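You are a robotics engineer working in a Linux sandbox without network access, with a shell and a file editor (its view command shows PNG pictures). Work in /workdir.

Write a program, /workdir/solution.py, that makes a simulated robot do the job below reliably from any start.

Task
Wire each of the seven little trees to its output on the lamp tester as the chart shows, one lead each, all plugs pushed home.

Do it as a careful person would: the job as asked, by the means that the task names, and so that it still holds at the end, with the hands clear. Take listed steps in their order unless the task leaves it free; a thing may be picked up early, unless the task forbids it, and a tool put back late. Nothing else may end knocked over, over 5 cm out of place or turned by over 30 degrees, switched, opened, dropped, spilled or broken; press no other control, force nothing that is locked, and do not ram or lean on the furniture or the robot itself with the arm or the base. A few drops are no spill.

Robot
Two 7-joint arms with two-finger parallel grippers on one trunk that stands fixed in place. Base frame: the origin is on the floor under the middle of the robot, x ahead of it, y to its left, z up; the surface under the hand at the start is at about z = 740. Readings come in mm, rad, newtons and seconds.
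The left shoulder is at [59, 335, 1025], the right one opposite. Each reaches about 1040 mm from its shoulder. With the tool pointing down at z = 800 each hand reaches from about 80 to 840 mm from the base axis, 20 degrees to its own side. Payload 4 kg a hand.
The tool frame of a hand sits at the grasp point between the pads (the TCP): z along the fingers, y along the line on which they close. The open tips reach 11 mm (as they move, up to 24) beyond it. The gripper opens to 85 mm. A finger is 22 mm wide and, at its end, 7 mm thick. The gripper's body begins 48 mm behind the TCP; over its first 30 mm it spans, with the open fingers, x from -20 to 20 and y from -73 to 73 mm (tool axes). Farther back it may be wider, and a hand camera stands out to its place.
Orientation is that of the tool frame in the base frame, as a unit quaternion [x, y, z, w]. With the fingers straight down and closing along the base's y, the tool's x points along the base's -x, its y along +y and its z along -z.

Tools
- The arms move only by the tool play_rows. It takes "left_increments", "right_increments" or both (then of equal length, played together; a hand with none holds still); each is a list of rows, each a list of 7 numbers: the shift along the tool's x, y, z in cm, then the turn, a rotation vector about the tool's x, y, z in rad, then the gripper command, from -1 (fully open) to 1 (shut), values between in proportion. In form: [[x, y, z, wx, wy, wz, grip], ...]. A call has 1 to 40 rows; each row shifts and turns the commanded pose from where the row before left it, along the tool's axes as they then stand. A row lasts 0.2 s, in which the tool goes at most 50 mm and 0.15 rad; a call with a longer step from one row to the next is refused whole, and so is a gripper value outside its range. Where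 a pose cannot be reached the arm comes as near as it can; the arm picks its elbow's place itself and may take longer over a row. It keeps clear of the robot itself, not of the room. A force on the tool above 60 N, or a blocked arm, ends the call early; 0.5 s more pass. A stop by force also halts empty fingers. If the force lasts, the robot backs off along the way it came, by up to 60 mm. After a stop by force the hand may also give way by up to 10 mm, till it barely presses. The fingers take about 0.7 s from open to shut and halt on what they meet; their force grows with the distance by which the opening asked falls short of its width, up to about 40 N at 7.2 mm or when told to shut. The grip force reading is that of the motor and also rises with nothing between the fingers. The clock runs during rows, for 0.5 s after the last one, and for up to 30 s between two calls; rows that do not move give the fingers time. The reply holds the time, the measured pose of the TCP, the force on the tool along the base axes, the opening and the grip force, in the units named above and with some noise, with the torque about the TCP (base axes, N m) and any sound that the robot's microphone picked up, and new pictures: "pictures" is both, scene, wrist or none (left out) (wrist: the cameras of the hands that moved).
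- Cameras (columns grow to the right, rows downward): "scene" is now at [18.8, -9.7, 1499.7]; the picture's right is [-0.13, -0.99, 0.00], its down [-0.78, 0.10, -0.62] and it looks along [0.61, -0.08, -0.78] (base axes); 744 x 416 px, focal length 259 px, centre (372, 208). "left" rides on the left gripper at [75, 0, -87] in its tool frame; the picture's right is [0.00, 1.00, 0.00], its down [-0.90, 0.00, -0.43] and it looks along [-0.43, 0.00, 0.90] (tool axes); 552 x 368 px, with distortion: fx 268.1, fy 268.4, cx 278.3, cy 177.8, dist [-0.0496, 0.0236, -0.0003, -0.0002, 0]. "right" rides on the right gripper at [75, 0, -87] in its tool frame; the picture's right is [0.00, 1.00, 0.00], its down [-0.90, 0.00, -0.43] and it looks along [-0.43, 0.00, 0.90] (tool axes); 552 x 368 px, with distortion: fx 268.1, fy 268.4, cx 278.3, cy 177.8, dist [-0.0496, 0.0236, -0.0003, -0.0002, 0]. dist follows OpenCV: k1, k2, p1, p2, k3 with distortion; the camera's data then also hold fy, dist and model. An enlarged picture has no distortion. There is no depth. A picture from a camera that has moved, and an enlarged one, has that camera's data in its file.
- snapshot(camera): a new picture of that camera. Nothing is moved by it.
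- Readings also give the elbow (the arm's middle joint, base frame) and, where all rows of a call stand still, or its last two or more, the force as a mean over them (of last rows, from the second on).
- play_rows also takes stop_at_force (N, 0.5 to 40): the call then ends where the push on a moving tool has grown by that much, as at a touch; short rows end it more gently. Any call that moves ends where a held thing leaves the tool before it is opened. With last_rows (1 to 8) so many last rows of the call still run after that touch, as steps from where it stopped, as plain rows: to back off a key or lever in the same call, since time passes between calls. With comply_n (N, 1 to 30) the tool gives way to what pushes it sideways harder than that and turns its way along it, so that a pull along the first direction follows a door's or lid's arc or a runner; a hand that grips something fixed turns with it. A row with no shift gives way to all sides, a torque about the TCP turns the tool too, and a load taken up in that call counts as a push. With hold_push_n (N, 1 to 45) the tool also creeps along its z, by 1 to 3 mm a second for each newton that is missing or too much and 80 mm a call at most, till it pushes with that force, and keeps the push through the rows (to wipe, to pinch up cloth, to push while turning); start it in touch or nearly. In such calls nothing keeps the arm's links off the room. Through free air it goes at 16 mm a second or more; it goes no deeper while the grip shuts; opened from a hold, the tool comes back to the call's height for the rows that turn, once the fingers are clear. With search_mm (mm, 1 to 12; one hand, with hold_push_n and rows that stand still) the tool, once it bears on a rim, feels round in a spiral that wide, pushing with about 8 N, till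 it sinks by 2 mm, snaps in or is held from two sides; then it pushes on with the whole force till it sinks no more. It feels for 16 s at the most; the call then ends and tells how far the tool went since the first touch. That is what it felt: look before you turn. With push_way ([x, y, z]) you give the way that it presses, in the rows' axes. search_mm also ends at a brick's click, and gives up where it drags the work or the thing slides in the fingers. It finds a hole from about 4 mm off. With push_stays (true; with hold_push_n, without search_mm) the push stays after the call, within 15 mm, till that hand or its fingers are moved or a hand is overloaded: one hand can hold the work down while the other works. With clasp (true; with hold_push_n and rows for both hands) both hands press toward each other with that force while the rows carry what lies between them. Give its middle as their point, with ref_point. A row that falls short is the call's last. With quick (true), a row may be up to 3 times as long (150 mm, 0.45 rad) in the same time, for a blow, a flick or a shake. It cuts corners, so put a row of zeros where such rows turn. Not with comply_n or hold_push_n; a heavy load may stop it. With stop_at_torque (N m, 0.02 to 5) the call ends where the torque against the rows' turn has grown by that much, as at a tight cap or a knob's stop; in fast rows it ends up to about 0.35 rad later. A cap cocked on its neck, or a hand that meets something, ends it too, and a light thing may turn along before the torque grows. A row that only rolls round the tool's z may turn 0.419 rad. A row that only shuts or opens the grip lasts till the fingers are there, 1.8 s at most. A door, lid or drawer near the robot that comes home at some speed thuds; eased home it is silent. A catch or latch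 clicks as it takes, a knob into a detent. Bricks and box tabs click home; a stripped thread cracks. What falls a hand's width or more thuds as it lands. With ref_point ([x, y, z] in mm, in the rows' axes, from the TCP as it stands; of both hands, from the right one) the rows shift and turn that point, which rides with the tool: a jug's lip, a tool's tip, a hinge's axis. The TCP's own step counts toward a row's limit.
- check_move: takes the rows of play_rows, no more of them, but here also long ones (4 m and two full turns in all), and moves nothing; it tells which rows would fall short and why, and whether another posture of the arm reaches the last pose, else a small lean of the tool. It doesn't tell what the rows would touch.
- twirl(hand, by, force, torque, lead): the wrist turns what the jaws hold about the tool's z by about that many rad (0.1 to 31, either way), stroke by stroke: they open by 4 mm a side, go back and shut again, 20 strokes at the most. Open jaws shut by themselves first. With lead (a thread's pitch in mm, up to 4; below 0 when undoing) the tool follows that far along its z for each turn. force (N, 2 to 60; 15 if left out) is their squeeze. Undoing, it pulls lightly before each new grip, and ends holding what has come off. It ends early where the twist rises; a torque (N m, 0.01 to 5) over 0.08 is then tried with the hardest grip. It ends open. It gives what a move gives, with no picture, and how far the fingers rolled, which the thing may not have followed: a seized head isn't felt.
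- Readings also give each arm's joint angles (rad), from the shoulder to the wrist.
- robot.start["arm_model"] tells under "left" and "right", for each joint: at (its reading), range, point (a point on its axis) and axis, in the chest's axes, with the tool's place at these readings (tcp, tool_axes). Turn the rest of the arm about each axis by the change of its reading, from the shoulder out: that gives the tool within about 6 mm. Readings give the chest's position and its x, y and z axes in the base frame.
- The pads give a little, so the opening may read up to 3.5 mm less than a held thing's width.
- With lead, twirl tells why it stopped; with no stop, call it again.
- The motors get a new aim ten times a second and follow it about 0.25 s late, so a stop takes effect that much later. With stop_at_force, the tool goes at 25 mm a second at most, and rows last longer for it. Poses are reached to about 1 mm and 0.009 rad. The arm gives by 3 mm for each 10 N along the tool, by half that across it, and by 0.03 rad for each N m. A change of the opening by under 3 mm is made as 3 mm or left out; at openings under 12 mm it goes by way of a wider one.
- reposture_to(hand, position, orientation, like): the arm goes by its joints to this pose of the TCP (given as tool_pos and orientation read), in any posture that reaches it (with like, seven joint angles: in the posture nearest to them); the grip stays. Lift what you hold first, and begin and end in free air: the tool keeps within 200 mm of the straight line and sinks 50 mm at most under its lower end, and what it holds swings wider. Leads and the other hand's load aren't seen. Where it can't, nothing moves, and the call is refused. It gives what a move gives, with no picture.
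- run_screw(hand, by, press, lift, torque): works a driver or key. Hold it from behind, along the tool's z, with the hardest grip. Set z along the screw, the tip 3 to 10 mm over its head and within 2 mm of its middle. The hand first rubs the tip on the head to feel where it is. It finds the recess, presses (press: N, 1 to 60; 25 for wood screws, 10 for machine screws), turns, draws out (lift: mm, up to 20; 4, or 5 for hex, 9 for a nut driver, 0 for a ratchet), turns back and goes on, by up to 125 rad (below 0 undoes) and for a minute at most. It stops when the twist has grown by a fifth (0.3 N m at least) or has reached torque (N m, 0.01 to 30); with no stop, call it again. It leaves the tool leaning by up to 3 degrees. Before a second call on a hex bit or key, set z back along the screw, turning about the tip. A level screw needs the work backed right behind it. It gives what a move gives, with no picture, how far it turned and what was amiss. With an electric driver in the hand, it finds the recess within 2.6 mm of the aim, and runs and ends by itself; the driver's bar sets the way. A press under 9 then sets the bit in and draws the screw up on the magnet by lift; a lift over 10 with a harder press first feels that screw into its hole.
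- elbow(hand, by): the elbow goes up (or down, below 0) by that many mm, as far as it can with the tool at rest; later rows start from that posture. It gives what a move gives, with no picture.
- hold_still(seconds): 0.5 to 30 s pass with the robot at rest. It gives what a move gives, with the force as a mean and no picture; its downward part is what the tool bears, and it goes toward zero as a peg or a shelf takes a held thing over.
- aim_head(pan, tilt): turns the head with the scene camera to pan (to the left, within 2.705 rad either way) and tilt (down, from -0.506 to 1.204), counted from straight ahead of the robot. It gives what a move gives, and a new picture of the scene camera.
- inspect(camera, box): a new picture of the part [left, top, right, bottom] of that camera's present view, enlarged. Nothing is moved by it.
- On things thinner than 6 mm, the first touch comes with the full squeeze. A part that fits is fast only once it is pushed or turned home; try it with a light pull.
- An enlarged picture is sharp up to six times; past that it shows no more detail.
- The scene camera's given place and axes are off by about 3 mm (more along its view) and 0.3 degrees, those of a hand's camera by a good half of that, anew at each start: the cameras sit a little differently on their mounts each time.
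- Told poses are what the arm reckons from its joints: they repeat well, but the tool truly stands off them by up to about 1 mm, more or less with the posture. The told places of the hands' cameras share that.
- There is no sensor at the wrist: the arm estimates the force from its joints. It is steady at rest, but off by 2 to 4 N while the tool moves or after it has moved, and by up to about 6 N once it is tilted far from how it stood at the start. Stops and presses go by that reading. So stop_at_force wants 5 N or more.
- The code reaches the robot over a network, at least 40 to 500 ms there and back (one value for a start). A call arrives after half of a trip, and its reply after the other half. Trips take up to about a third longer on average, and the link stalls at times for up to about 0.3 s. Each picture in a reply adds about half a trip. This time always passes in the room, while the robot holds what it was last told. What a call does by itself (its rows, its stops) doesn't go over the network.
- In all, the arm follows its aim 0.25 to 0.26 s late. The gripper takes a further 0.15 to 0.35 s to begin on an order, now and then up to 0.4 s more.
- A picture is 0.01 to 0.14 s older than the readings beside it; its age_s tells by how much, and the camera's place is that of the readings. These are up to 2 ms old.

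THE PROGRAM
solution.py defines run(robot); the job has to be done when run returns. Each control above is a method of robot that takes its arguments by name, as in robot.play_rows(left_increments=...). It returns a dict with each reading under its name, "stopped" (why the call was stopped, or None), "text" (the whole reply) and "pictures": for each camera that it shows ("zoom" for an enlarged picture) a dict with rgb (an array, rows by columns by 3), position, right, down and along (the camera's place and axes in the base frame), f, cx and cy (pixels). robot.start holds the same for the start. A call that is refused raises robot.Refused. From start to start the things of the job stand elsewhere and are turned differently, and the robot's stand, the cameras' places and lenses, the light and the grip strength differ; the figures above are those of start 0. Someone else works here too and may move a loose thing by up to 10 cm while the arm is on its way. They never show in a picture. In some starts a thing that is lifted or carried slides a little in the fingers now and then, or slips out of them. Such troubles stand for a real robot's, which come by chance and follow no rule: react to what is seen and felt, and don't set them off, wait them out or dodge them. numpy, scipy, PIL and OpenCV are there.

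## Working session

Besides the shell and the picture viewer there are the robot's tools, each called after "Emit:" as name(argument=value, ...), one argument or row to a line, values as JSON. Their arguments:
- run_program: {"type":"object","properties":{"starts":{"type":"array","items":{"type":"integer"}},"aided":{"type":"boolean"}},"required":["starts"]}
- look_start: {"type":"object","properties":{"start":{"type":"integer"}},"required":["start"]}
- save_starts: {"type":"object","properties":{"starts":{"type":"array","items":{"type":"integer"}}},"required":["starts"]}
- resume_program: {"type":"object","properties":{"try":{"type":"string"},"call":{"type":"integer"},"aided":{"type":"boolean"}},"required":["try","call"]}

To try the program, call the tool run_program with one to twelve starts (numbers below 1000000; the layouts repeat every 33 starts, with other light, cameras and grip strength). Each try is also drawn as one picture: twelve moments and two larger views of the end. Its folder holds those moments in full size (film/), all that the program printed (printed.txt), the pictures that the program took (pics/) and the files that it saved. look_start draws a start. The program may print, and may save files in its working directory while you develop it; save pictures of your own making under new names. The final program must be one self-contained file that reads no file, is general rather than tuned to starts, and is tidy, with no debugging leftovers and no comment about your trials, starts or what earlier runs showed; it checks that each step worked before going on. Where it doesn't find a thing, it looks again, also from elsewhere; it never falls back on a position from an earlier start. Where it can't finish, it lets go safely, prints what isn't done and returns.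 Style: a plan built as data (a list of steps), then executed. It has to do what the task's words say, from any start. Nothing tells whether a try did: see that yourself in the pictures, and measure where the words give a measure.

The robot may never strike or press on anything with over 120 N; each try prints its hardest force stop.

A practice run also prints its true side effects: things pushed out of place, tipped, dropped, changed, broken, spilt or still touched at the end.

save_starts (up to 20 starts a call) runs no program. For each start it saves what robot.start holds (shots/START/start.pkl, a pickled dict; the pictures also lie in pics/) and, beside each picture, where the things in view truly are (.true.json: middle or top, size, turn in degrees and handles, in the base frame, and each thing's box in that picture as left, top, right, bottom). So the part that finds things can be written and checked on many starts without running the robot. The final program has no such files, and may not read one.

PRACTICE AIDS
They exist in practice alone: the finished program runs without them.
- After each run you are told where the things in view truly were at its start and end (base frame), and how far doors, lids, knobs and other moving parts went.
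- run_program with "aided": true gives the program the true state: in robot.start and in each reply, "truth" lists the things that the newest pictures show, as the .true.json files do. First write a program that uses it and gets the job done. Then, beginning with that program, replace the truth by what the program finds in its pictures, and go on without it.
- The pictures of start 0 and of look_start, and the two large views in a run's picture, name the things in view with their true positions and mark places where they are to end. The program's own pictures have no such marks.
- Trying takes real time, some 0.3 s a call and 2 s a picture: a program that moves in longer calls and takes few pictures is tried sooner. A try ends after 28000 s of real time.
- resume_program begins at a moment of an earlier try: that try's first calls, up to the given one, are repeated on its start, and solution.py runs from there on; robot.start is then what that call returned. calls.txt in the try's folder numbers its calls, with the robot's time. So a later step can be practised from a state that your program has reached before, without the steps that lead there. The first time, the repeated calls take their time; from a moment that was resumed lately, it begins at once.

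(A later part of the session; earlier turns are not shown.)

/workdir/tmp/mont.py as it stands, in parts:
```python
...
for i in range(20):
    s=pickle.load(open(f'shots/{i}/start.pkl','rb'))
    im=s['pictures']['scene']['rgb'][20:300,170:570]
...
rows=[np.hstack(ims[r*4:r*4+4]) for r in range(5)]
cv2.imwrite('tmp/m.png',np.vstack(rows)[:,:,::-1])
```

View /workdir/runs/003_start0/pics/004_zoom.png

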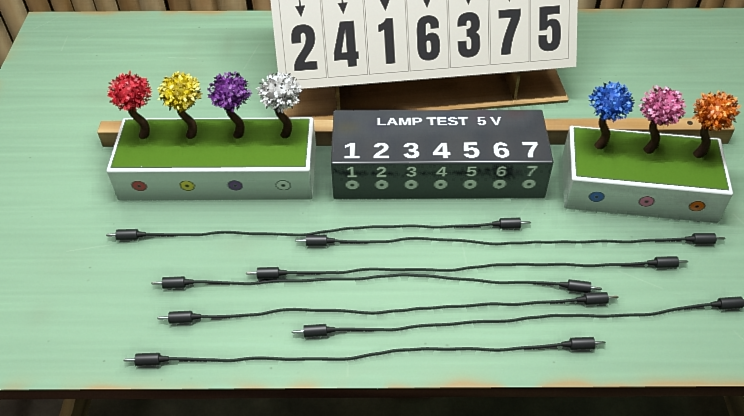

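View /workdir/runs/003_start0/pics/007_left.png

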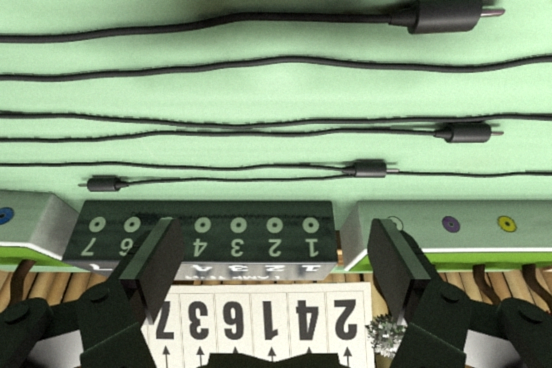

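View /workdir/runs/003_start0/pics/008_zoom.png

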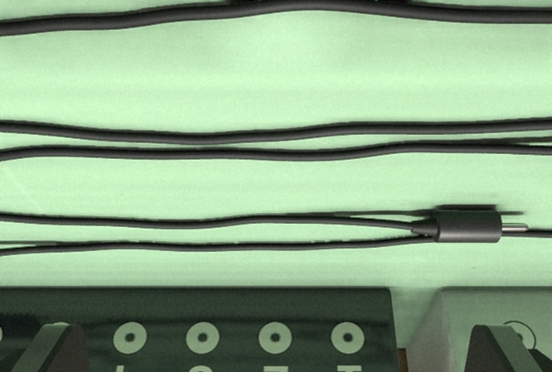

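View /workdir/runs/003_start0/pics/010_zoom.png

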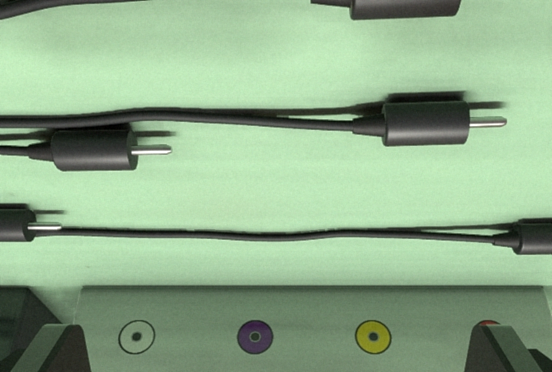

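View /workdir/runs/003_start0/pics/013_zoom.png

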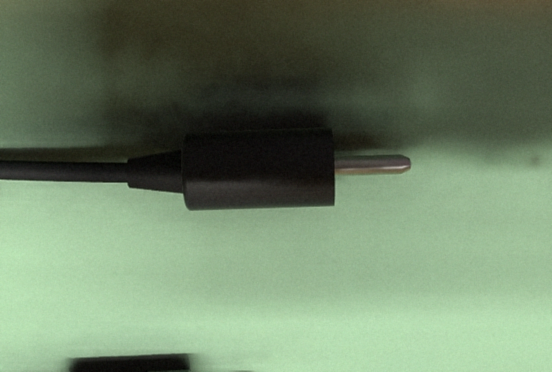

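View /workdir/runs/003_start0/pics/014_left.png

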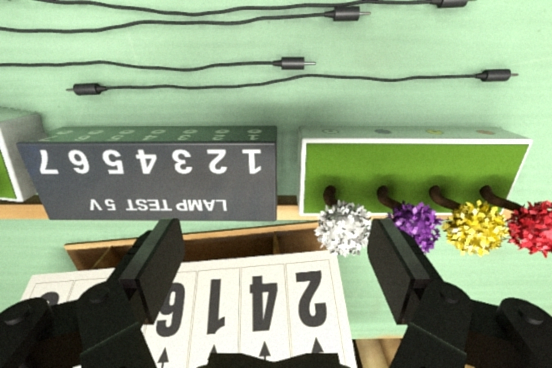

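```bash
cd /workdir; cat > tmp/cam.py <<'E'
import numpy as np, cv2, pickle
def axes(c): 
    return np.array([c['right'],c['down'],c['along']],float)
def project(c,P):
    q=(np.asarray(P,float)-np.array(c['position']))@axes(c).T
    x=q[...,0]/q[...,2]; y=q[...,1]/q[...,2]
    if c.get('dist') is not None:
        k1,k2,p1,p2,k3=c['dist']; r2=x*x+y*y; g=1+k1*r2+k2*r2*r2+k3*r2**3
        x,y=x*g+2*p1*x*y+p2*(r2+2*x*x), y*g+p1*(r2+2*y*y)+2*p2*x*y
    return np.stack([c['cx']+c['f']*x,c['cy']+c.get('fy',c['f'])*y],-1)
def ray(c,uv):
    uv=np.asarray(uv,float).reshape(-1,1,2)
    K=np.array([[c['f'],0,c['cx']],[0,c.get('fy',c['f']),c['cy']],[0,0,1]])
    xy=cv2.undistortPoints(uv,K,np.array(c.get('dist') or [0,0,0,0,0],float)).reshape(-1,2)
    d=np.c_[xy,np.ones(len(xy))]@axes(c)
    return d/np.linalg.norm(d,axis=1)[:,None]
def onz(c,uv,z):
    d=ray(c,uv); p=np.array(c['position'])
    return p+d*((z-p[2])/d[:,2])[:,None]
def tri(obs):
    A=np.zeros((3,3));b=np.zeros(3)
    for c,uv in obs:
        d=ray(c,uv)[0]; M=np.eye(3)-np.outer(d,d); A+=M; b+=M@np.array(c['position'])
    P=np.linalg.solve(A,b)
    return P,[np.round(project(c,P)-uv,1) for c,uv in obs]
def ortho(c,z,x0,x1,y0,y1,s=1.):
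    X,Y=np.meshgrid(np.arange(x1,x0,-s),np.arange(y1,y0,-s),indexing='ij')
    uv=project(c,np.stack([X,Y,np.full_like(X,z)],-1)).astype(np.float32)
    return cv2.remap(np.ascontiguousarray(c['rgb']),uv[...,0],uv[...,1],cv2.INTER_CUBIC)
E
cat > tmp/g.py <<'E'
import sys; sys.path.insert(0,'tmp')
from cam import *
L=lambda n,k: pickle.load(open(f'runs/003_start0/{n}.pkl','rb'))['pictures'][k]
z=L('s1','zoom'); a=L('s5','zoom'); b=L('s7','zoom'); t=L('s10','left'); l4=L('s4','left'); pl=L('s9','zoom')
print({k:v for k,v in z.items() if k!='rgb'}); print({k:v for k,v in a.items() if k!='rgb'})
for i,(u,v) in enumerate([((352,184.5),(347,337)),((381.5,184.5),(275,337)),((411,184.5),(202.5,337)),((441,184.5),(129.5,337))]):
    print('out',i+1,tri([(z,u),(a,v)]))
for i,(u,v) in enumerate([((187,185.5),(373,336.5)),((235,185.5),(254.5,336.5)),((283,185.5),(136.5,336.5))]):
    print('tree',i+1,tri([(z,u),(b,v)]))
print('tester top corners',tri([(z,(332,162)),(t,(277,141))]),tri([(z,(552,162)),(t,(19,142))]),tri([(z,(333,111)),(t,(277,220))]))
print('planter top',tri([(z,(108,171)),(t,(532,140))]),tri([(z,(313,171)),(t,(300,139))]),tri([(z,(313,118)),(t,(299,219))]))
print('white tree',tri([(z,(279,91)),(t,(342,228))]),'purple',tri([(z,(229,90)),(t,(412,228))]))
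print('base',onz(z,[(332,197),(545,197),(117,199),(312,199),(565,207),(722,221)],740))
print('rail',onz(z,[(99,141),(735,141)],740))
print('edge',onz(z,[(0,390),(744,388),(30,12)],740))
print('plug',onz(pl,[(128,173),(184,171),(334,167),(411,164),(260,131),(260,208),(60,162),(60,181),(370,154),(370,174)],747))
s=L('s0','scene'); cv2.imwrite('tmp/o.png',ortho(s,740,300,1100,-750,750)[:,:,::-1])
E
python3 tmp/g.py
```

```text
{'position': array([2.2300e+01, 1.0000e-01, 1.5038e+03]), 'right': array([ 6.e-04, -1.e+00,  0.e+00]), 'down': array([-7.503e-01, -5.000e-04, -6.611e-01]), 'along': array([ 6.611e-01,  4.000e-04, -7.503e-01]), 'f': 770.9, 'cx': 377.9, 'cy': 202.1, 'age_s': 0.048}
{'position': array([429. ,   1.1, 868.4]), 'right': array([-8.e-04,  1.e+00,  5.e-04]), 'down': array([ 0.5018, -0.    ,  0.865 ]), 'along': array([ 0.865 ,  0.0009, -0.5018]), 'f': 538.4, 'cx': 282.6, 'cy': 243.0, 'age_s': 0.049}
out 1 (array([700.32288195,  34.75953638, 768.60795438]), [array([-0.5,  0.1]), array([-1.3,  0.2])])
out 2 (array([700.83308721,  -3.41581603, 768.28961877]), [array([-0.6, -0. ]), array([-1.4, -0. ])])
out 3 (array([701.32362982, -41.82661061, 767.98356055]), [array([-0.5, -0.1]), array([-1.2, -0.2])])
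out 4 (array([701.85146795, -80.80508136, 767.65415338]), [array([-0.5, -0.2]), array([-1.3, -0.5])])
tree 1 (array([697.50184486, 247.78750955, 769.86686581]), [array([-0.3, -0. ]), array([-0.7, -0.2])])
tree 2 (array([697.90096755, 185.72784998, 769.61810169]), [array([-0.2, -0.1]), array([-0.6, -0.3])])
tree 3 (array([698.31815929, 123.66294655, 769.35459749]), [array([-0.2, -0.2]), array([-0.6, -0.4])])
Traceback (most recent call last):
  File "/workdir/tmp/g.py", line 10, in <module>
    print('tester top corners',tri([(z,(332,162)),(t,(277,141))]),tri([(z,(552,162)),(t,(19,142))]),tri([(z,(333,111)),(t,(277,220))]))
                               ~~~^^^^^^^^^^^^^^^^^^^^^^^^^^^^^^^
  File "/workdir/tmp/cam.py", line 23, in tri
    d=ray(c,uv)[0]; M=np.eye(3)-np.outer(d,d); A+=M; b+=M@np.array(c['position'])
      ~~~^^^^^^
  File "/workdir/tmp/cam.py", line 14, in ray
    xy=cv2.undistortPoints(uv,K,np.array(c.get('dist') or [0,0,0,0,0],float)).reshape(-1,2)
                                         ^^^^^^^^^^^^^^^^^^^^^^^^^^^^
ValueError: The truth value of an array with more than one element is ambiguous. Use a.any() or a.all()
```

View /workdir/tmp/o.png

```text
The path /workdir/tmp/o.png does not exist. Please provide a valid path.
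```

Emit:
save_starts(
  starts=[33,34,35,36,37,38,39,40,41,42,43,44,45,46,47,48,49,50,51,52],
)

```text
shots/33: start.pkl, pics/000_scene.true.json, pics/000_right.true.json, pics/000_left.true.json
shots/34: start.pkl, pics/000_scene.true.json, pics/000_right.true.json, pics/000_left.true.json
shots/35: start.pkl, pics/000_scene.true.json, pics/000_right.true.json, pics/000_left.true.json
shots/36: start.pkl, pics/000_scene.true.json, pics/000_right.true.json, pics/000_left.true.json
shots/37: start.pkl, pics/000_scene.true.json, pics/000_right.true.json, pics/000_left.true.json
shots/38: start.pkl, pics/000_scene.true.json, pics/000_right.true.json, pics/000_left.true.json
shots/39: start.pkl, pics/000_scene.true.json, pics/000_right.true.json, pics/000_left.true.json
shots/40: start.pkl, pics/000_scene.true.json, pics/000_right.true.json, pics/000_left.true.json
shots/41: start.pkl, pics/000_scene.true.json, pics/000_right.true.json, pics/000_left.true.json
shots/42: start.pkl, pics/000_scene.true.json, pics/000_right.true.json, pics/000_left.true.json
shots/43: start.pkl, pics/000_scene.true.json, pics/000_right.true.json, pics/000_left.true.json
shots/44: start.pkl, pics/000_scene.true.json, pics/000_right.true.json, pics/000_left.true.json
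shots/45: start.pkl, pics/000_scene.true.json, pics/000_right.true.json, pics/000_left.true.json
shots/46: start.pkl, pics/000_scene.true.json, pics/000_right.true.json, pics/000_left.true.json
shots/47: start.pkl, pics/000_scene.true.json, pics/000_right.true.json, pics/000_left.true.json
shots/48: start.pkl, pics/000_scene.true.json, pics/000_right.true.json, pics/000_left.true.json
shots/49: start.pkl, pics/000_scene.true.json, pics/000_right.true.json, pics/000_left.true.json
shots/50: start.pkl, pics/000_scene.true.json, pics/000_right.true.json, pics/000_left.true.json
shots/51: start.pkl, pics/000_scene.true.json, pics/000_right.true.json, pics/000_left.true.json
shots/52: start.pkl, pics/000_scene.true.json, pics/000_right.true.json, pics/000_left.true.json
```

```bash
cd /workdir; sed -i "s/np.array(c.get('dist') or \[0,0,0,0,0\],float)/np.array(c.get('dist',[0,0,0,0,0]),float)/" tmp/cam.py; python3 tmp/g.py | tail -12
```

```text
 [ 425.68656213 -398.38959508  740.        ]
 [1122.39538743  587.720575    740.        ]]
plug [[458.28881101 234.8886639  747.        ]
 [457.90870334 244.76645745 747.        ]
 [457.16370188 271.13725686 747.        ]
 [456.59473183 284.62308731 747.        ]
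 [450.12287238 258.18531915 747.        ]
 [465.46799321 258.09180047 747.        ]
 [456.08006388 223.13915417 747.        ]
 [459.87113783 222.75437864 747.        ]
 [454.61061134 277.34121365 747.        ]
 [458.57233004 277.52499594 747.        ]]
```

View /workdir/tmp/o.png

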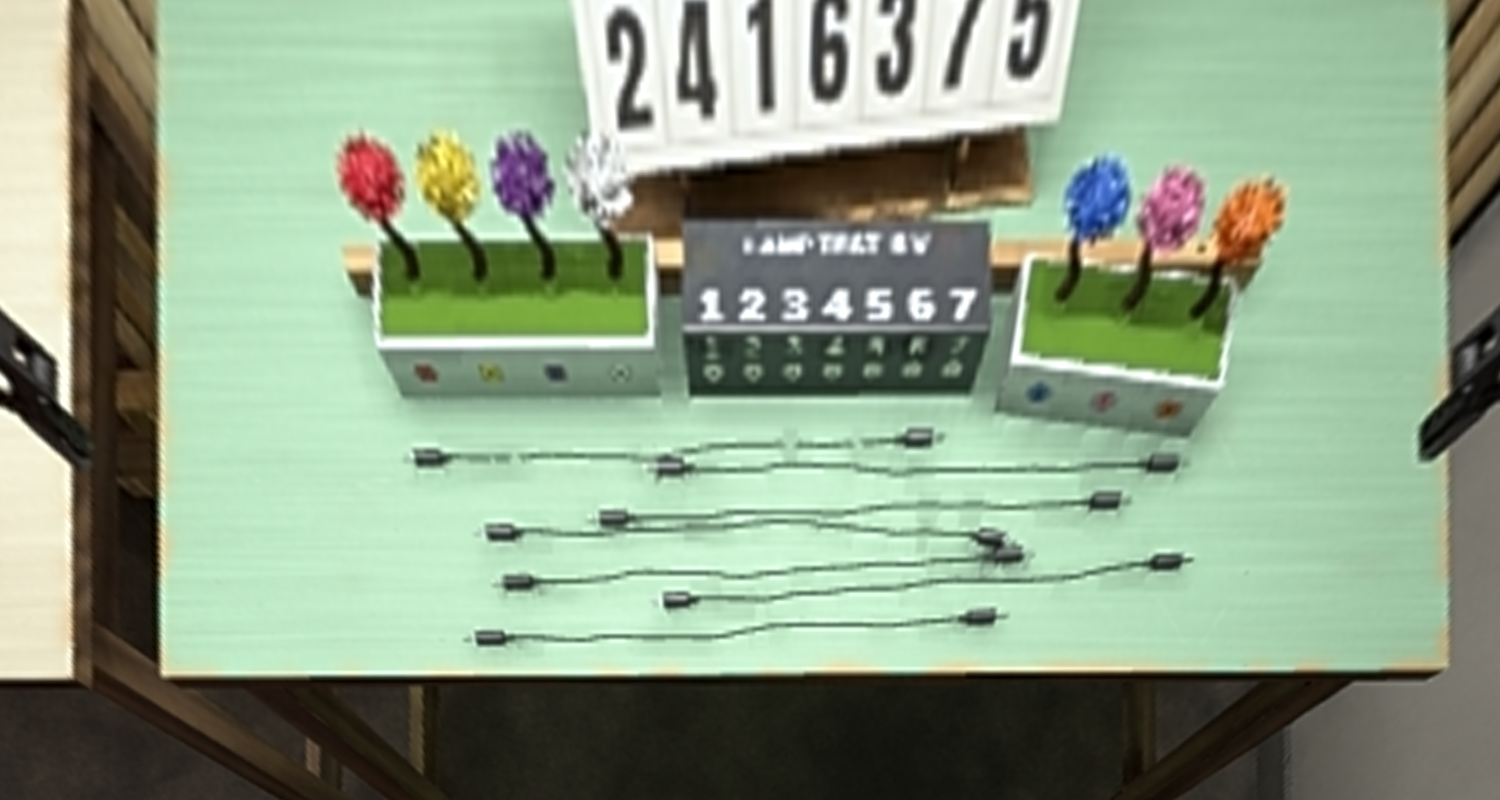

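```bash
cd /workdir; python3 tmp/g.py | sed -n 10,30p; cat > tmp/mont2.py <<'E'
import sys; sys.path.insert(0,'tmp')
from cam import *
import json
ims=[]
for i in range(20):
    s=pickle.load(open(f'shots/{i}/start.pkl','rb'))
    c=s['pictures']['scene']
    im=ortho(c,743,300,900,-750,750,3.)
    cv2.putText(im,str(i),(5,20),0,.7,(255,0,0),2)
    for x in (400,700): cv2.line(im,(0,(900-x)//3),(500,(900-x)//3),(255,0,0),1)
    ims.append(im); print(i,c['f'],c['rgb'].shape,c['position'], s['pictures']['left']['f'], s['pictures']['left']['rgb'].shape)
rows=[np.hstack(ims[r*4:r*4+4]) for r in range(5)]
cv2.imwrite('tmp/m.png',np.vstack(rows)[:,:,::-1])
E
python3 tmp/mont2.py
```

```text
tester top corners (array([695.91294493,  59.78137268, 814.59213708]), [array([-1.6,  0.2]), array([-2. ,  0.3])]) (array([ 699.72301863, -217.13172736,  808.05197539]), [array([-1.1,  1.8]), array([-2.1,  1.8])]) (array([792.80337192,  60.93703033, 812.82240262]), [array([-0.4,  0.1]), array([-0.4,  0.1])])
planter top (array([698.90120705, 343.48638653, 796.25584446]), [array([-0.4, -0.5]), array([-0.6, -0.4])]) (array([699.67771315,  84.82258759, 794.77797604]), [array([-1.4, -0. ]), array([-1.7,  0.1])]) (array([810.72806887,  89.89757346, 784.06332836]), [array([ 0., -0.]), array([ 0., -0.])])
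white tree (array([759.16177033, 122.44064111, 875.63625971]), [array([0.9, 0.4]), array([1.2, 0.5])]) purple (array([756.95021382, 184.55584682, 879.19838423]), [array([0.3, 0.3]), array([0.4, 0.4])])
base [[ 704.28710061   61.48046193  740.        ]
 [ 704.45685323 -221.44057104  740.        ]
 [ 700.56299846  346.26076099  740.        ]
 [ 700.71804927   87.84273851  740.        ]
 [ 686.86647912 -245.19251356  740.        ]
 [ 663.00125439 -444.2980394   740.        ]]
rail [[ 810.66724358  396.52658388  740.        ]
 [ 811.20898895 -506.38235294  740.        ]]
edge [[ 422.81095896  411.1343081   740.        ]
 [ 425.68656213 -398.38959508  740.        ]
 [1122.39538743  587.720575    740.        ]]
plug [[458.28881101 234.8886639  747.        ]
 [457.90870334 244.76645745 747.        ]
 [457.16370188 271.13725686 747.        ]
 [456.59473183 284.62308731 747.        ]
 [450.12287238 258.18531915 747.        ]
 [465.46799321 258.09180047 747.        ]
 [456.08006388 223.13915417 747.        ]
0 259.4 (416, 744, 3) [  18.8   -9.7 1499.7] 268.1 (368, 552, 3)
1 276.0 (416, 744, 3) [  14.8   11.9 1495. ] 268.1 (368, 552, 3)
2 326.9 (416, 744, 3) [  15.2    3.7 1494.5] 268.1 (368, 552, 3)
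3 323.4 (416, 744, 3) [  18.2   -4.  1498.2] 268.1 (368, 552, 3)
4 259.1 (416, 744, 3) [  12.    -7.1 1491.1] 268.1 (368, 552, 3)
5 325.5 (416, 744, 3) [ 2.0500e+01 -1.2000e+00  1.5012e+03] 268.1 (368, 552, 3)
6 267.3 (416, 744, 3) [  11.4   10.7 1491. ] 268.1 (368, 552, 3)
7 297.5 (416, 744, 3) [1.8700e+01 8.0000e-01 1.4986e+03] 268.1 (368, 552, 3)
8 254.6 (416, 744, 3) [  19.8   -4.4 1500.4] 268.1 (368, 552, 3)
9 260.0 (416, 744, 3) [  14.5    4.8 1493.8] 268.1 (368, 552, 3)
10 317.9 (416, 744, 3) [  17.    -8.7 1497.2] 268.1 (368, 552, 3)
11 269.7 (416, 744, 3) [   5.1  -12.2 1485.2] 268.1 (368, 552, 3)
12 251.6 (416, 744, 3) [  11.7   -7.8 1491. ] 268.1 (368, 552, 3)
13 335.7 (416, 744, 3) [ 1.6100e+01 -1.0000e+00  1.4955e+03] 268.1 (368, 552, 3)
14 274.8 (416, 744, 3) [  17.4   -1.5 1497.1] 268.1 (368, 552, 3)
15 337.1 (416, 744, 3) [ 1.8200e+01 -7.0000e-01  1.4981e+03] 268.1 (368, 552, 3)
16 320.8 (416, 744, 3) [  18.3   -2.8 1498.2] 268.1 (368, 552, 3)
17 335.8 (416, 744, 3) [  19.4   -4.2 1499.8] 268.1 (368, 552, 3)
18 319.7 (416, 744, 3) [  18.1    6.3 1498.3] 268.1 (368, 552, 3)
19 320.0 (416, 744, 3) [  20.1  -18.7 1503.9] 268.1 (368, 552, 3)
```

View /workdir/tmp/m.png

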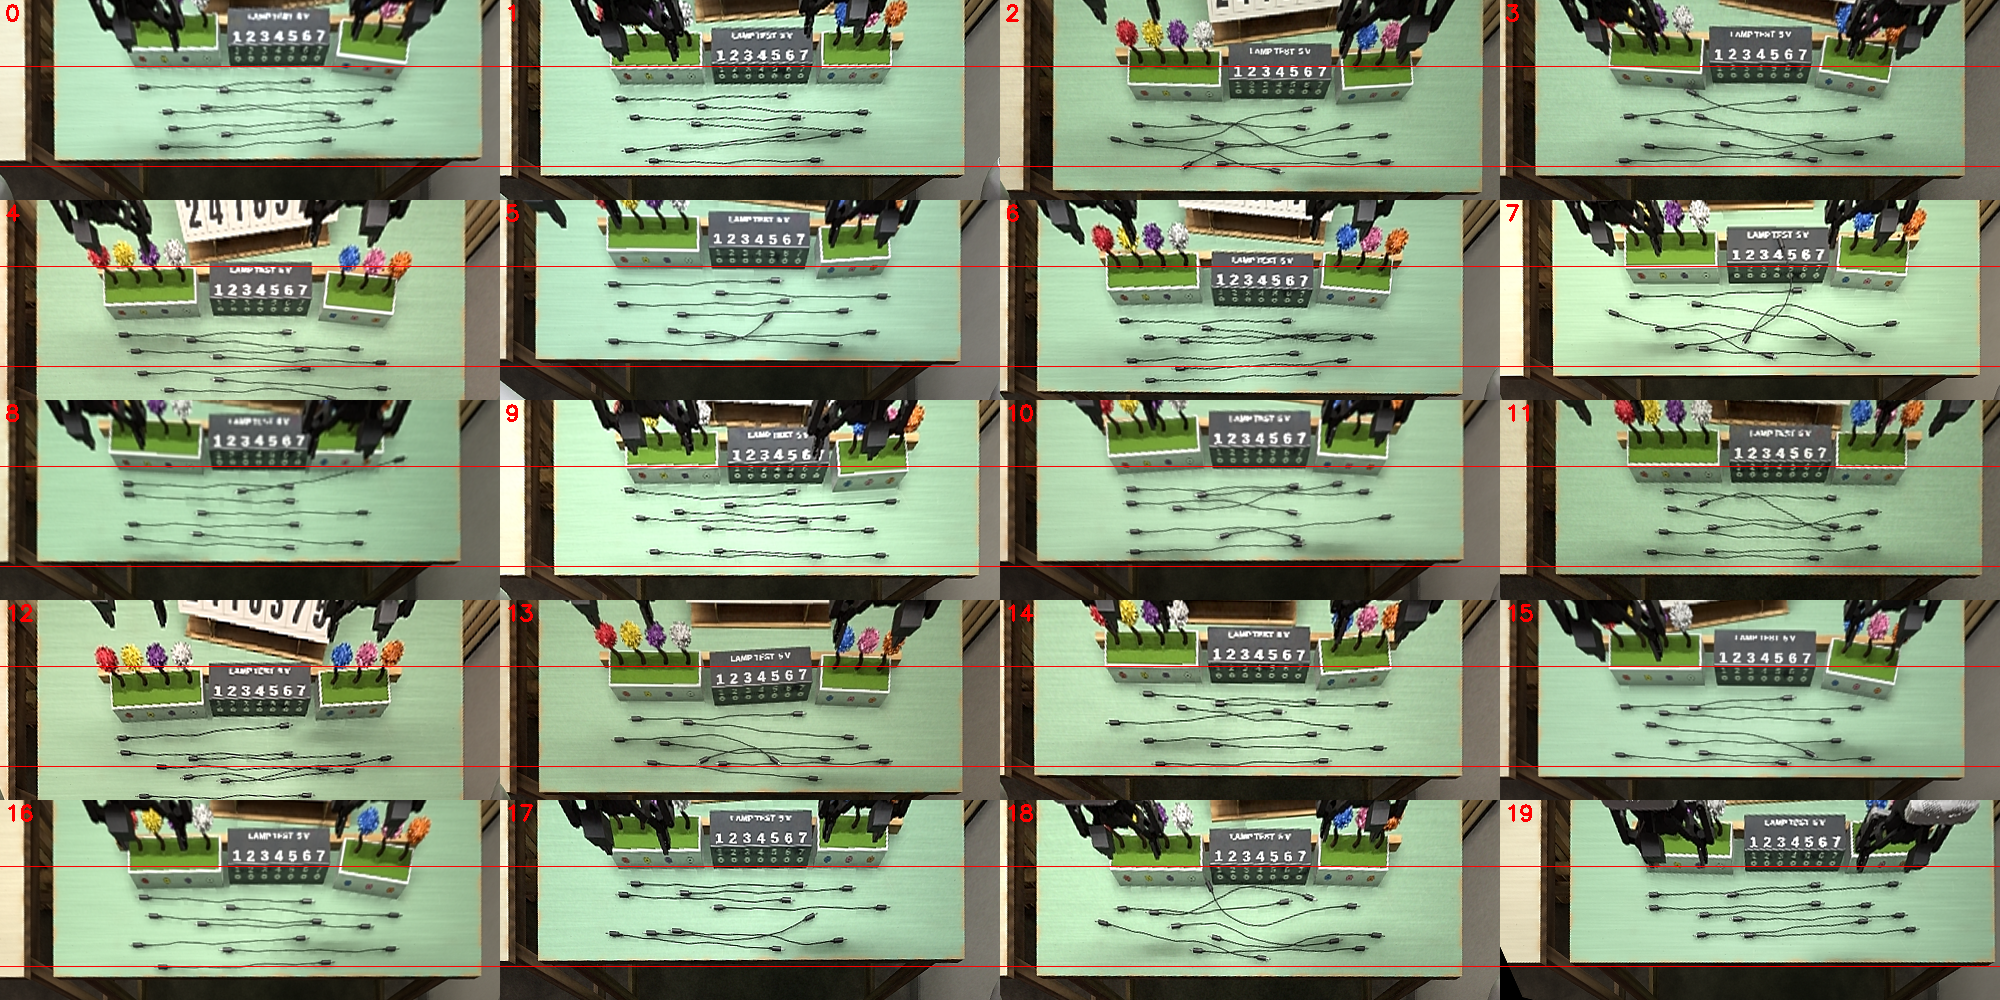

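```bash
cd /workdir; cat > tmp/m3.py <<'E'
import sys; sys.path.insert(0,'tmp')
from cam import *
import json
ims=[]
for i in (7,40,18,51):
    s=pickle.load(open(f'shots/{i}/start.pkl','rb'))
    c=s['pictures']['scene']
    uv=project(c,[600,0,743]).astype(int)
    im=cv2.resize(c['rgb'][uv[1]-70:uv[1]+70,uv[0]-130:uv[0]+130],None,fx=3.5,fy=3.5,interpolation=cv2.INTER_CUBIC)
    ims.append(im)
cv2.imwrite('tmp/m.png',np.vstack([np.hstack(ims[:2]),np.hstack(ims[2:])])[:,:,::-1])
for i in list(range(20))+list(range(33,53)):
    P={}
    for k in ('scene','left','right'):
        for t in json.load(open(f'shots/{i}/pics/000_{k}.true.json'))['things']:
            if t['name']=='lead plug': P[tuple(t['centre'])]=t
            elif t['name']!='test lead': print(t)
    print(i,len(P),[ (t['centre'],t['tilt']) for t in P.values() if t['centre'][2]!=747 or t['tilt']!=90])
E
python3 tmp/m3.py
```

```text
0 10 []
1 10 []
2 10 [([402.0, 89.0, 747.0], 89)]
3 10 []
4 10 []
5 10 []
6 10 []
7 10 [([428.0, -61.0, 747.0], 89), ([508.0, 268.0, 747.0], 89), ([694.0, -85.0, 817.0], 91)]
8 10 []
9 10 []
10 10 []
11 10 [([514.0, -246.0, 747.0], 87)]
12 10 [([388.0, -222.0, 747.0], 89)]
13 10 [([413.0, -73.0, 750.0], 92)]
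14 10 []
15 10 []
16 10 []
17 10 []
18 10 []
19 10 []
33 10 []
34 10 []
35 10 [([402.0, 89.0, 747.0], 89)]
36 10 []
37 10 []
38 10 []
39 10 []
40 10 [([428.0, -60.0, 747.0], 89), ([508.0, 268.0, 747.0], 89), ([694.0, -85.0, 817.0], 91)]
41 10 []
42 10 []
43 10 []
44 10 [([514.0, -246.0, 747.0], 87)]
45 10 [([388.0, -222.0, 747.0], 89)]
46 10 [([413.0, -73.0, 750.0], 92)]
47 10 []
48 10 []
49 10 []
50 10 []
51 10 []
52 10 []
```

View /workdir/tmp/m.png

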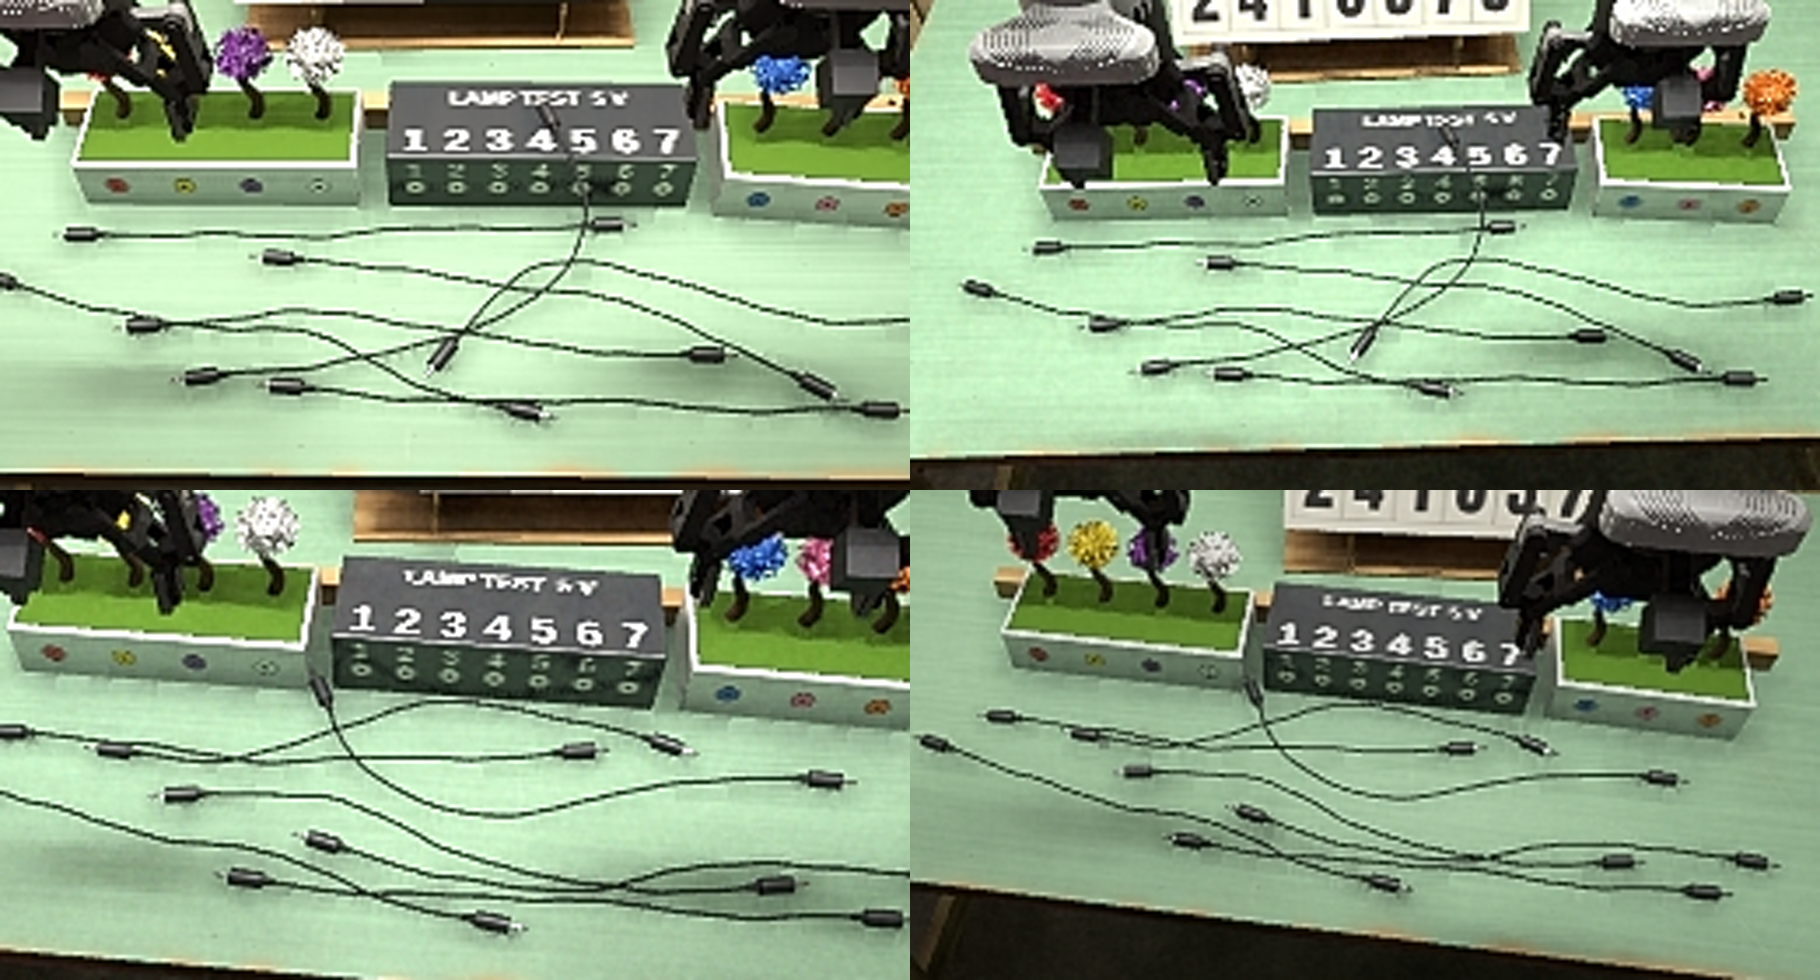

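```bash
cd /workdir; cat > tmp/lib.py <<'E'
import numpy as np, pickle
from scipy.spatial.transform import Rotation as Rot
def pose(r,h):
    return np.array(r[h+'_tool_pos'],float), Rot.from_quat(r[h+'_orientation']).as_matrix()
def down(yaw=0.,pitch=0.):
    return Rot.from_euler('z',yaw).as_matrix()@Rot.from_euler('y',-pitch).as_matrix()@np.diag([-1.,1,-1])
def G(w): return 1-2*w/85
class Bot:
    def __init__(s,robot):
        s.robot=robot; s.r=robot.start; s.n=0
        s.cmd={h:pose(s.r,h) for h in('left','right')}; s.g={h:(-1 if s.r[h+'_grip_width']>20 else 1) for h in s.cmd}
    def go(s,step=45,still=1,**kw):
        T={h:kw.pop(h) for h in('left','right') if h in kw}
        n=1
        for h,(p1,R1,g) in T.items():
            p,R=s.cmd[h]
            n=int(max(n,np.ceil(np.linalg.norm(np.array(p1)-p)/step),np.ceil(np.linalg.norm(Rot.from_matrix(R.T@R1).as_rotvec())/.14)))
        for h,(p1,R1,g) in T.items():
            p,R=s.cmd[h]; p1=np.array(p1,float); rv=Rot.from_matrix(R.T@R1).as_rotvec(); out=[]
            for i in range(n):
                out.append([*(R.T@(p1-p)/n/10),*(rv/n),g]); R=R@Rot.from_rotvec(rv/n).as_matrix()
            out+=[[0,0,0,0,0,0,g]]*still
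            kw[h+'_increments']=[[float(v) for v in r] for r in out]; s.cmd[h]=(p1,R1)
        s.r=s.robot.play_rows(**kw)
        for h in T:
            print(s.r['t'],h,np.round(s.cmd[h][0],1),s.r[h+'_tool_pos'],'F',s.r[h+'_force'],'w',s.r[h+'_grip_width'],s.r[h+'_grip_force'],s.r['stopped'],s.r[h+'_joint angles'])
            if s.r['stopped']: s.cmd[h]=pose(s.r,h)
        for l in s.r['text'].split('\n'):
            if not any(l.startswith(k) for k in ('left_','right_','chest','head','t:')): print('   ',l)
        return s.r
    def save(s,r,name):
        pickle.dump(r,open(name+'.pkl','wb'))
E
cat tmp/lib.py > solution.py; cat >> solution.py <<'E'
def run(robot):
    b=Bot(robot); rad=np.radians
    RL,RR=down(rad(91)),down(rad(-87))
    pl,pr=np.array([457,257,0.]),np.array([475,-224,0.]); Z=lambda z:np.array([0,0,z])
    b.go(left=(pl+Z(830),RL,G(28)),right=(pr+Z(830),RR,G(28)),pictures='wrist')
    b.go(left=(pl+Z(775),RL,G(28)),right=(pr+Z(775),RR,G(28)),pictures='wrist')
    b.go(left=(pl+Z(755),RL,G(28)),stop_at_force=6,step=2,still=0)
    b.go(left=(pl+Z(766),RL,G(28)),right=(pr+Z(766),RR,G(28)))
    b.go(left=(pl+Z(766),RL,1),right=(pr+Z(766),RR,1),still=2)
    r=b.go(left=(pl+Z(840),RL,1),right=(pr+Z(840),RR,1),pictures='both'); b.save(r,'a1')
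    r=robot.inspect(camera='scene',box=[250,140,490,280])
    r=b.go(left=([600,310,830],down(),1),right=([600,-3,830],down(),1),pictures='both'); b.save(r,'a2')
    r=b.go(left=([650,310,786.5],down(),1),right=([650,-3,785.5],down(),1),pictures='both'); b.save(r,'a3')
    r=robot.inspect(camera='left',box=[218,160,338,280]); b.save(r,'a4')
    r=robot.inspect(camera='right',box=[218,160,338,280]); b.save(r,'a5')
    r=robot.inspect(camera='scene',box=[250,140,490,280])
E
```

```text
(no output)
```

Emit:
run_program(
  starts=[0],
  aided=true,
)

```text
start 0: the program ran to its end; ended at 20 s after 12 calls; force stops 0; side effects: lamp lead a is still touched; lamp lead b is still touched; picture: runs/005_start0/film.png
truly, at the start (base frame, mm): test lead middle [465.0, 16.0, 743.0]; lead plug middle [457.0, 260.0, 747.0], turned -179.0 degrees; lead plug middle [475.0, -227.0, 747.0], turned 3.0 degrees; test lead middle [510.0, -167.0, 742.0]; lead plug middle [493.0, 77.0, 747.0], turned -176.0 degrees; lead plug middle [528.0, -410.0, 747.0], turned 5.0 degrees; test lead middle [525.0, -11.0, 743.0]; lead plug middle [512.0, 233.0, 747.0], turned 3.0 degrees; lead plug middle [535.0, -254.0, 747.0], turned -177.0 degrees; test lead middle [584.0, -106.0, 743.0]; lead plug middle [574.0, 138.0, 747.0], turned 2.0 degrees; lead plug middle [588.0, -350.0, 747.0], turned -179.0 degrees; test lead middle [566.0, 5.0, 742.0]; lead plug middle [561.0, 249.0, 747.0], turned -178.0 degrees; lead plug middle [552.0, -238.0, 747.0], turned -9.0 degrees; test lead middle [625.0, -162.0, 743.0]
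truly, at the end (base frame, mm): test lead middle [550.0, 156.0, 755.0]; lead plug middle [653.0, 310.0, 768.0], turned 87.0 degrees; lead plug middle [652.0, -3.0, 767.0], turned 88.0 degrees; test lead middle [510.0, -167.0, 742.0]; lead plug middle [493.0, 77.0, 747.0], turned -176.0 degrees; lead plug middle [528.0, -410.0, 747.0], turned 5.0 degrees; test lead middle [525.0, -11.0, 743.0]; lead plug middle [516.0, 233.0, 747.0], turned -177.0 degrees; lead plug middle [537.0, -254.0, 747.0], turned 3.0 degrees; test lead middle [584.0, -106.0, 743.0]; lead plug middle [574.0, 138.0, 747.0], turned 2.0 degrees; lead plug middle [588.0, -350.0, 747.0], turned -179.0 degrees; test lead middle [566.0, 5.0, 742.0]; lead plug middle [561.0, 249.0, 747.0], turned -178.0 degrees; lead plug middle [552.0, -238.0, 747.0], turned -8.0 degrees; test lead middle [625.0, -162.0, 743.0]
row 8 (left hand): the force on the tool changed by as much as was asked; the commanded pose now lies on the row's line, as far along as the tool got [0.063, 0.684, -0.164, 1.995, 0.23, 0.482, 1.159]
    left joints allow a turn about the tool's z of: [2.793, -5.585]
    stopped in row 8 (left hand): the force on the tool changed by as much as was asked; the commanded pose now lies on the row's line, as far along as the tool got
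8.6 left [457. 257. 766.] [457.5, 256.4, 766.0] F [0.6, -0.8, -1.2] w 28.1 0.0 None [0.065, 0.681, -0.166, 1.993, 0.229, 0.489, 1.159]
8.6 right [ 475. -224.  766.] [474.1, -224.4, 765.2] F [-1.1, -3.1, 0.2] w 28.4 0.0 None [-0.051, 0.757, -0.442, 1.904, 0.546, 0.604, 0.88]
    left joints allow a turn about the tool's z of: [2.793, -5.585]
    right joints allow a turn about the tool's z of: [5.411, -2.793]
10.6 left [457. 257. 766.] [457.5, 256.9, 765.7] F [0.3, -0.1, 0.2] w 13.6 39.3 None [0.056, 0.679, -0.171, 2.0, 0.227, 0.478, 1.164]
10.6 right [ 475. -224.  766.] [474.1, -224.3, 765.3] F [-1.0, -2.9, 0.4] w 13.9 39.8 None [-0.051, 0.757, -0.442, 1.904, 0.546, 0.604, 0.88]
    left joints allow a turn about the tool's z of: [2.793, -5.585]
    right joints allow a turn about the tool's z of: [5.411, -2.793]
11.9 left [457. 257. 840.] [456.5, 256.8, 839.9] F [-1.0, -0.7, -1.4] w 13.6 40.0 None [0.007, 0.522, -0.237, 1.946, 0.182, 0.689, 1.203]
11.9 right [ 475. -224.  840.] [474.5, -223.5, 839.9] F [2.6, 0.0, -2.2] w 13.6 40.3 None [-0.122, 0.623, -0.548, 1.848, 0.442, 0.796, 0.967]
    left joints allow a turn about the tool's z of: [2.793, -5.585]
    right joints allow a turn about the tool's z of: [5.411, -2.793]
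16.1 left [600. 310. 830.] [599.4, 310.2, 830.6] F [1.3, 0.7, -1.8] w 13.6 39.6 None [-0.319, 0.862, -0.648, 1.45, 0.567, 1.016, 2.677]
16.1 right [600.  -3. 830.] [599.0, -2.4, 829.2] F [0.4, -1.8, -1.9] w 13.6 39.9 None [0.237, 1.1, -0.822, 1.011, 0.745, 1.297, 2.208]
    left joints allow a turn about the tool's z of: [0.698, -6.283]
    right joints allow a turn about the tool's z of: [5.934, -0.873]
17.9 left [650.  310.  786.5] [650.1, 310.5, 787.1] F [-0.6, 0.4, -2.6] w 13.6 39.9 None [-0.262, 1.012, -0.611, 1.262, 0.599, 1.042, 2.714]
17.9 right [650.   -3.  785.5] [649.0, -3.2, 785.3] F [1.7, -1.5, -1.3] w 13.6 39.9 None [0.276, 1.239, -0.789, 0.784, 0.764, 1.33, 2.327]
    left joints allow a turn about the tool's z of: [0.524, -6.283]
    right joints allow a turn about the tool's z of: [5.934, -0.698]
```

```bash
cd /workdir; d=$(ls -d runs/* | tail -1); cat $d/printed.txt; ls $d/pics/*.png
```

```text
3.3 left [457. 257. 830.] [457.2, 257.0, 829.7] F [0.6, -0.6, -1.8] w 28.1 0.1 None [0.03, 0.545, -0.209, 1.948, 0.178, 0.668, 1.203]
3.3 right [ 475. -224.  830.] [474.4, -223.7, 830.1] F [1.2, -1.1, -0.8] w 28.4 0.1 None [-0.115, 0.641, -0.538, 1.859, 0.456, 0.77, 0.955]
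    left joints allow a turn about the tool's z of: [2.793, -5.585]
    right joints allow a turn about the tool's z of: [5.411, -2.793]
4.9 left [457. 257. 775.] [457.6, 257.1, 774.8] F [1.2, -1.6, -0.6] w 28.1 0.0 None [0.058, 0.66, -0.173, 1.99, 0.222, 0.513, 1.168]
4.9 right [ 475. -224.  775.] [474.2, -223.6, 774.1] F [1.1, -1.7, -1.2] w 28.4 0.0 None [-0.059, 0.742, -0.457, 1.901, 0.532, 0.627, 0.89]
    left joints allow a turn about the tool's z of: [2.793, -5.585]
    right joints allow a turn about the tool's z of: [5.411, -2.793]
7.4 left [457. 257. 755.] [457.4, 257.6, 763.8] F [0.4, -1.0, -0.2] w 28.1 0.1 stopped in row 8 (left hand): the force on the tool changed by as much as was asked; the commanded pose now lies on the row's line, as far along as the tool got [0.063, 0.684, -0.164, 1.995, 0.23, 0.482, 1.159]
    left joints allow a turn about the tool's z of: [2.793, -5.585]
    stopped in row 8 (left hand): the force on the tool changed by as much as was asked; the commanded pose now lies on the row's line, as far along as the tool got
8.6 left [457. 257. 766.] [457.5, 256.4, 766.0] F [0.6, -0.8, -1.2] w 28.1 0.0 None [0.065, 0.681, -0.166, 1.993, 0.229, 0.489, 1.159]
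8.6 right [ 475. -224.  766.] [474.1, -224.4, 765.2] F [-1.1, -3.1, 0.2] w 28.4 0.0 None [-0.051, 0.757, -0.442, 1.904, 0.546, 0.604, 0.88]
    left joints allow a turn about the tool's z of: [2.793, -5.585]
    right joints allow a turn about the tool's z of: [5.411, -2.793]
10.6 left [457. 257. 766.] [457.5, 256.9, 765.7] F [0.3, -0.1, 0.2] w 13.6 39.3 None [0.056, 0.679, -0.171, 2.0, 0.227, 0.478, 1.164]
10.6 right [ 475. -224.  766.] [474.1, -224.3, 765.3] F [-1.0, -2.9, 0.4] w 13.9 39.8 None [-0.051, 0.757, -0.442, 1.904, 0.546, 0.604, 0.88]
    left joints allow a turn about the tool's z of: [2.793, -5.585]
    right joints allow a turn about the tool's z of: [5.411, -2.793]
11.9 left [457. 257. 840.] [456.5, 256.8, 839.9] F [-1.0, -0.7, -1.4] w 13.6 40.0 None [0.007, 0.522, -0.237, 1.946, 0.182, 0.689, 1.203]
11.9 right [ 475. -224.  840.] [474.5, -223.5, 839.9] F [2.6, 0.0, -2.2] w 13.6 40.3 None [-0.122, 0.623, -0.548, 1.848, 0.442, 0.796, 0.967]
    left joints allow a turn about the tool's z of: [2.793, -5.585]
    right joints allow a turn about the tool's z of: [5.411, -2.793]
16.1 left [600. 310. 830.] [599.4, 310.2, 830.6] F [1.3, 0.7, -1.8] w 13.6 39.6 None [-0.319, 0.862, -0.648, 1.45, 0.567, 1.016, 2.677]
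16.1 right [600.  -3. 830.] [599.0, -2.4, 829.2] F [0.4, -1.8, -1.9] w 13.6 39.9 None [0.237, 1.1, -0.822, 1.011, 0.745, 1.297, 2.208]
    left joints allow a turn about the tool's z of: [0.698, -6.283]
    right joints allow a turn about the tool's z of: [5.934, -0.873]
17.9 left [650.  310.  786.5] [650.1, 310.5, 787.1] F [-0.6, 0.4, -2.6] w 13.6 39.9 None [-0.262, 1.012, -0.611, 1.262, 0.599, 1.042, 2.714]
17.9 right [650.   -3.  785.5] [649.0, -3.2, 785.3] F [1.7, -1.5, -1.3] w 13.6 39.9 None [0.276, 1.239, -0.789, 0.784, 0.764, 1.33, 2.327]
    left joints allow a turn about the tool's z of: [0.524, -6.283]
    right joints allow a turn about the tool's z of: [5.934, -0.698]
runs/005_start0/pics/000_left.png
runs/005_start0/pics/000_right.png
runs/005_start0/pics/000_scene.png
runs/005_start0/pics/001_left.png
runs/005_start0/pics/001_right.png
runs/005_start0/pics/002_left.png
runs/005_start0/pics/002_right.png
runs/005_start0/pics/007_left.png
runs/005_start0/pics/007_right.png
runs/005_start0/pics/007_scene.png
runs/005_start0/pics/008_zoom.png
runs/005_start0/pics/009_left.png
runs/005_start0/pics/009_right.png
runs/005_start0/pics/009_scene.png
runs/005_start0/pics/010_left.png
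runs/005_start0/pics/010_right.png
runs/005_start0/pics/010_scene.png
runs/005_start0/pics/011_zoom.png
runs/005_start0/pics/012_zoom.png
runs/005_start0/pics/013_zoom.png
```

```bash
cd /workdir; cat > tmp/show.py <<'E'
import sys,cv2,numpy as np
# show.py cols file...
cols=int(sys.argv[1]); ims=[cv2.imread(f) for f in sys.argv[2:]]
H=max(i.shape[0] for i in ims); W=max(i.shape[1] for i in ims)
out=np.zeros((H*((len(ims)+cols-1)//cols),W*cols,3),np.uint8)
for k,i in enumerate(ims):
    i=i.copy(); cv2.putText(i,sys.argv[2+k].split('/')[-1][:-4],(3,14),0,.5,(0,0,255),1)
    out[k//cols*H:k//cols*H+i.shape[0],k%cols*W:k%cols*W+i.shape[1]]=i
cv2.imwrite('/workdir/tmp/m.png',out)
E
cd runs/005_start0/pics; python3 /workdir/tmp/show.py 3 001_left.png 002_left.png 007_left.png 008_zoom.png 010_left.png 010_right.png 013_zoom.png 011_zoom.png 012_zoom.png
```

```text
(no output)
```

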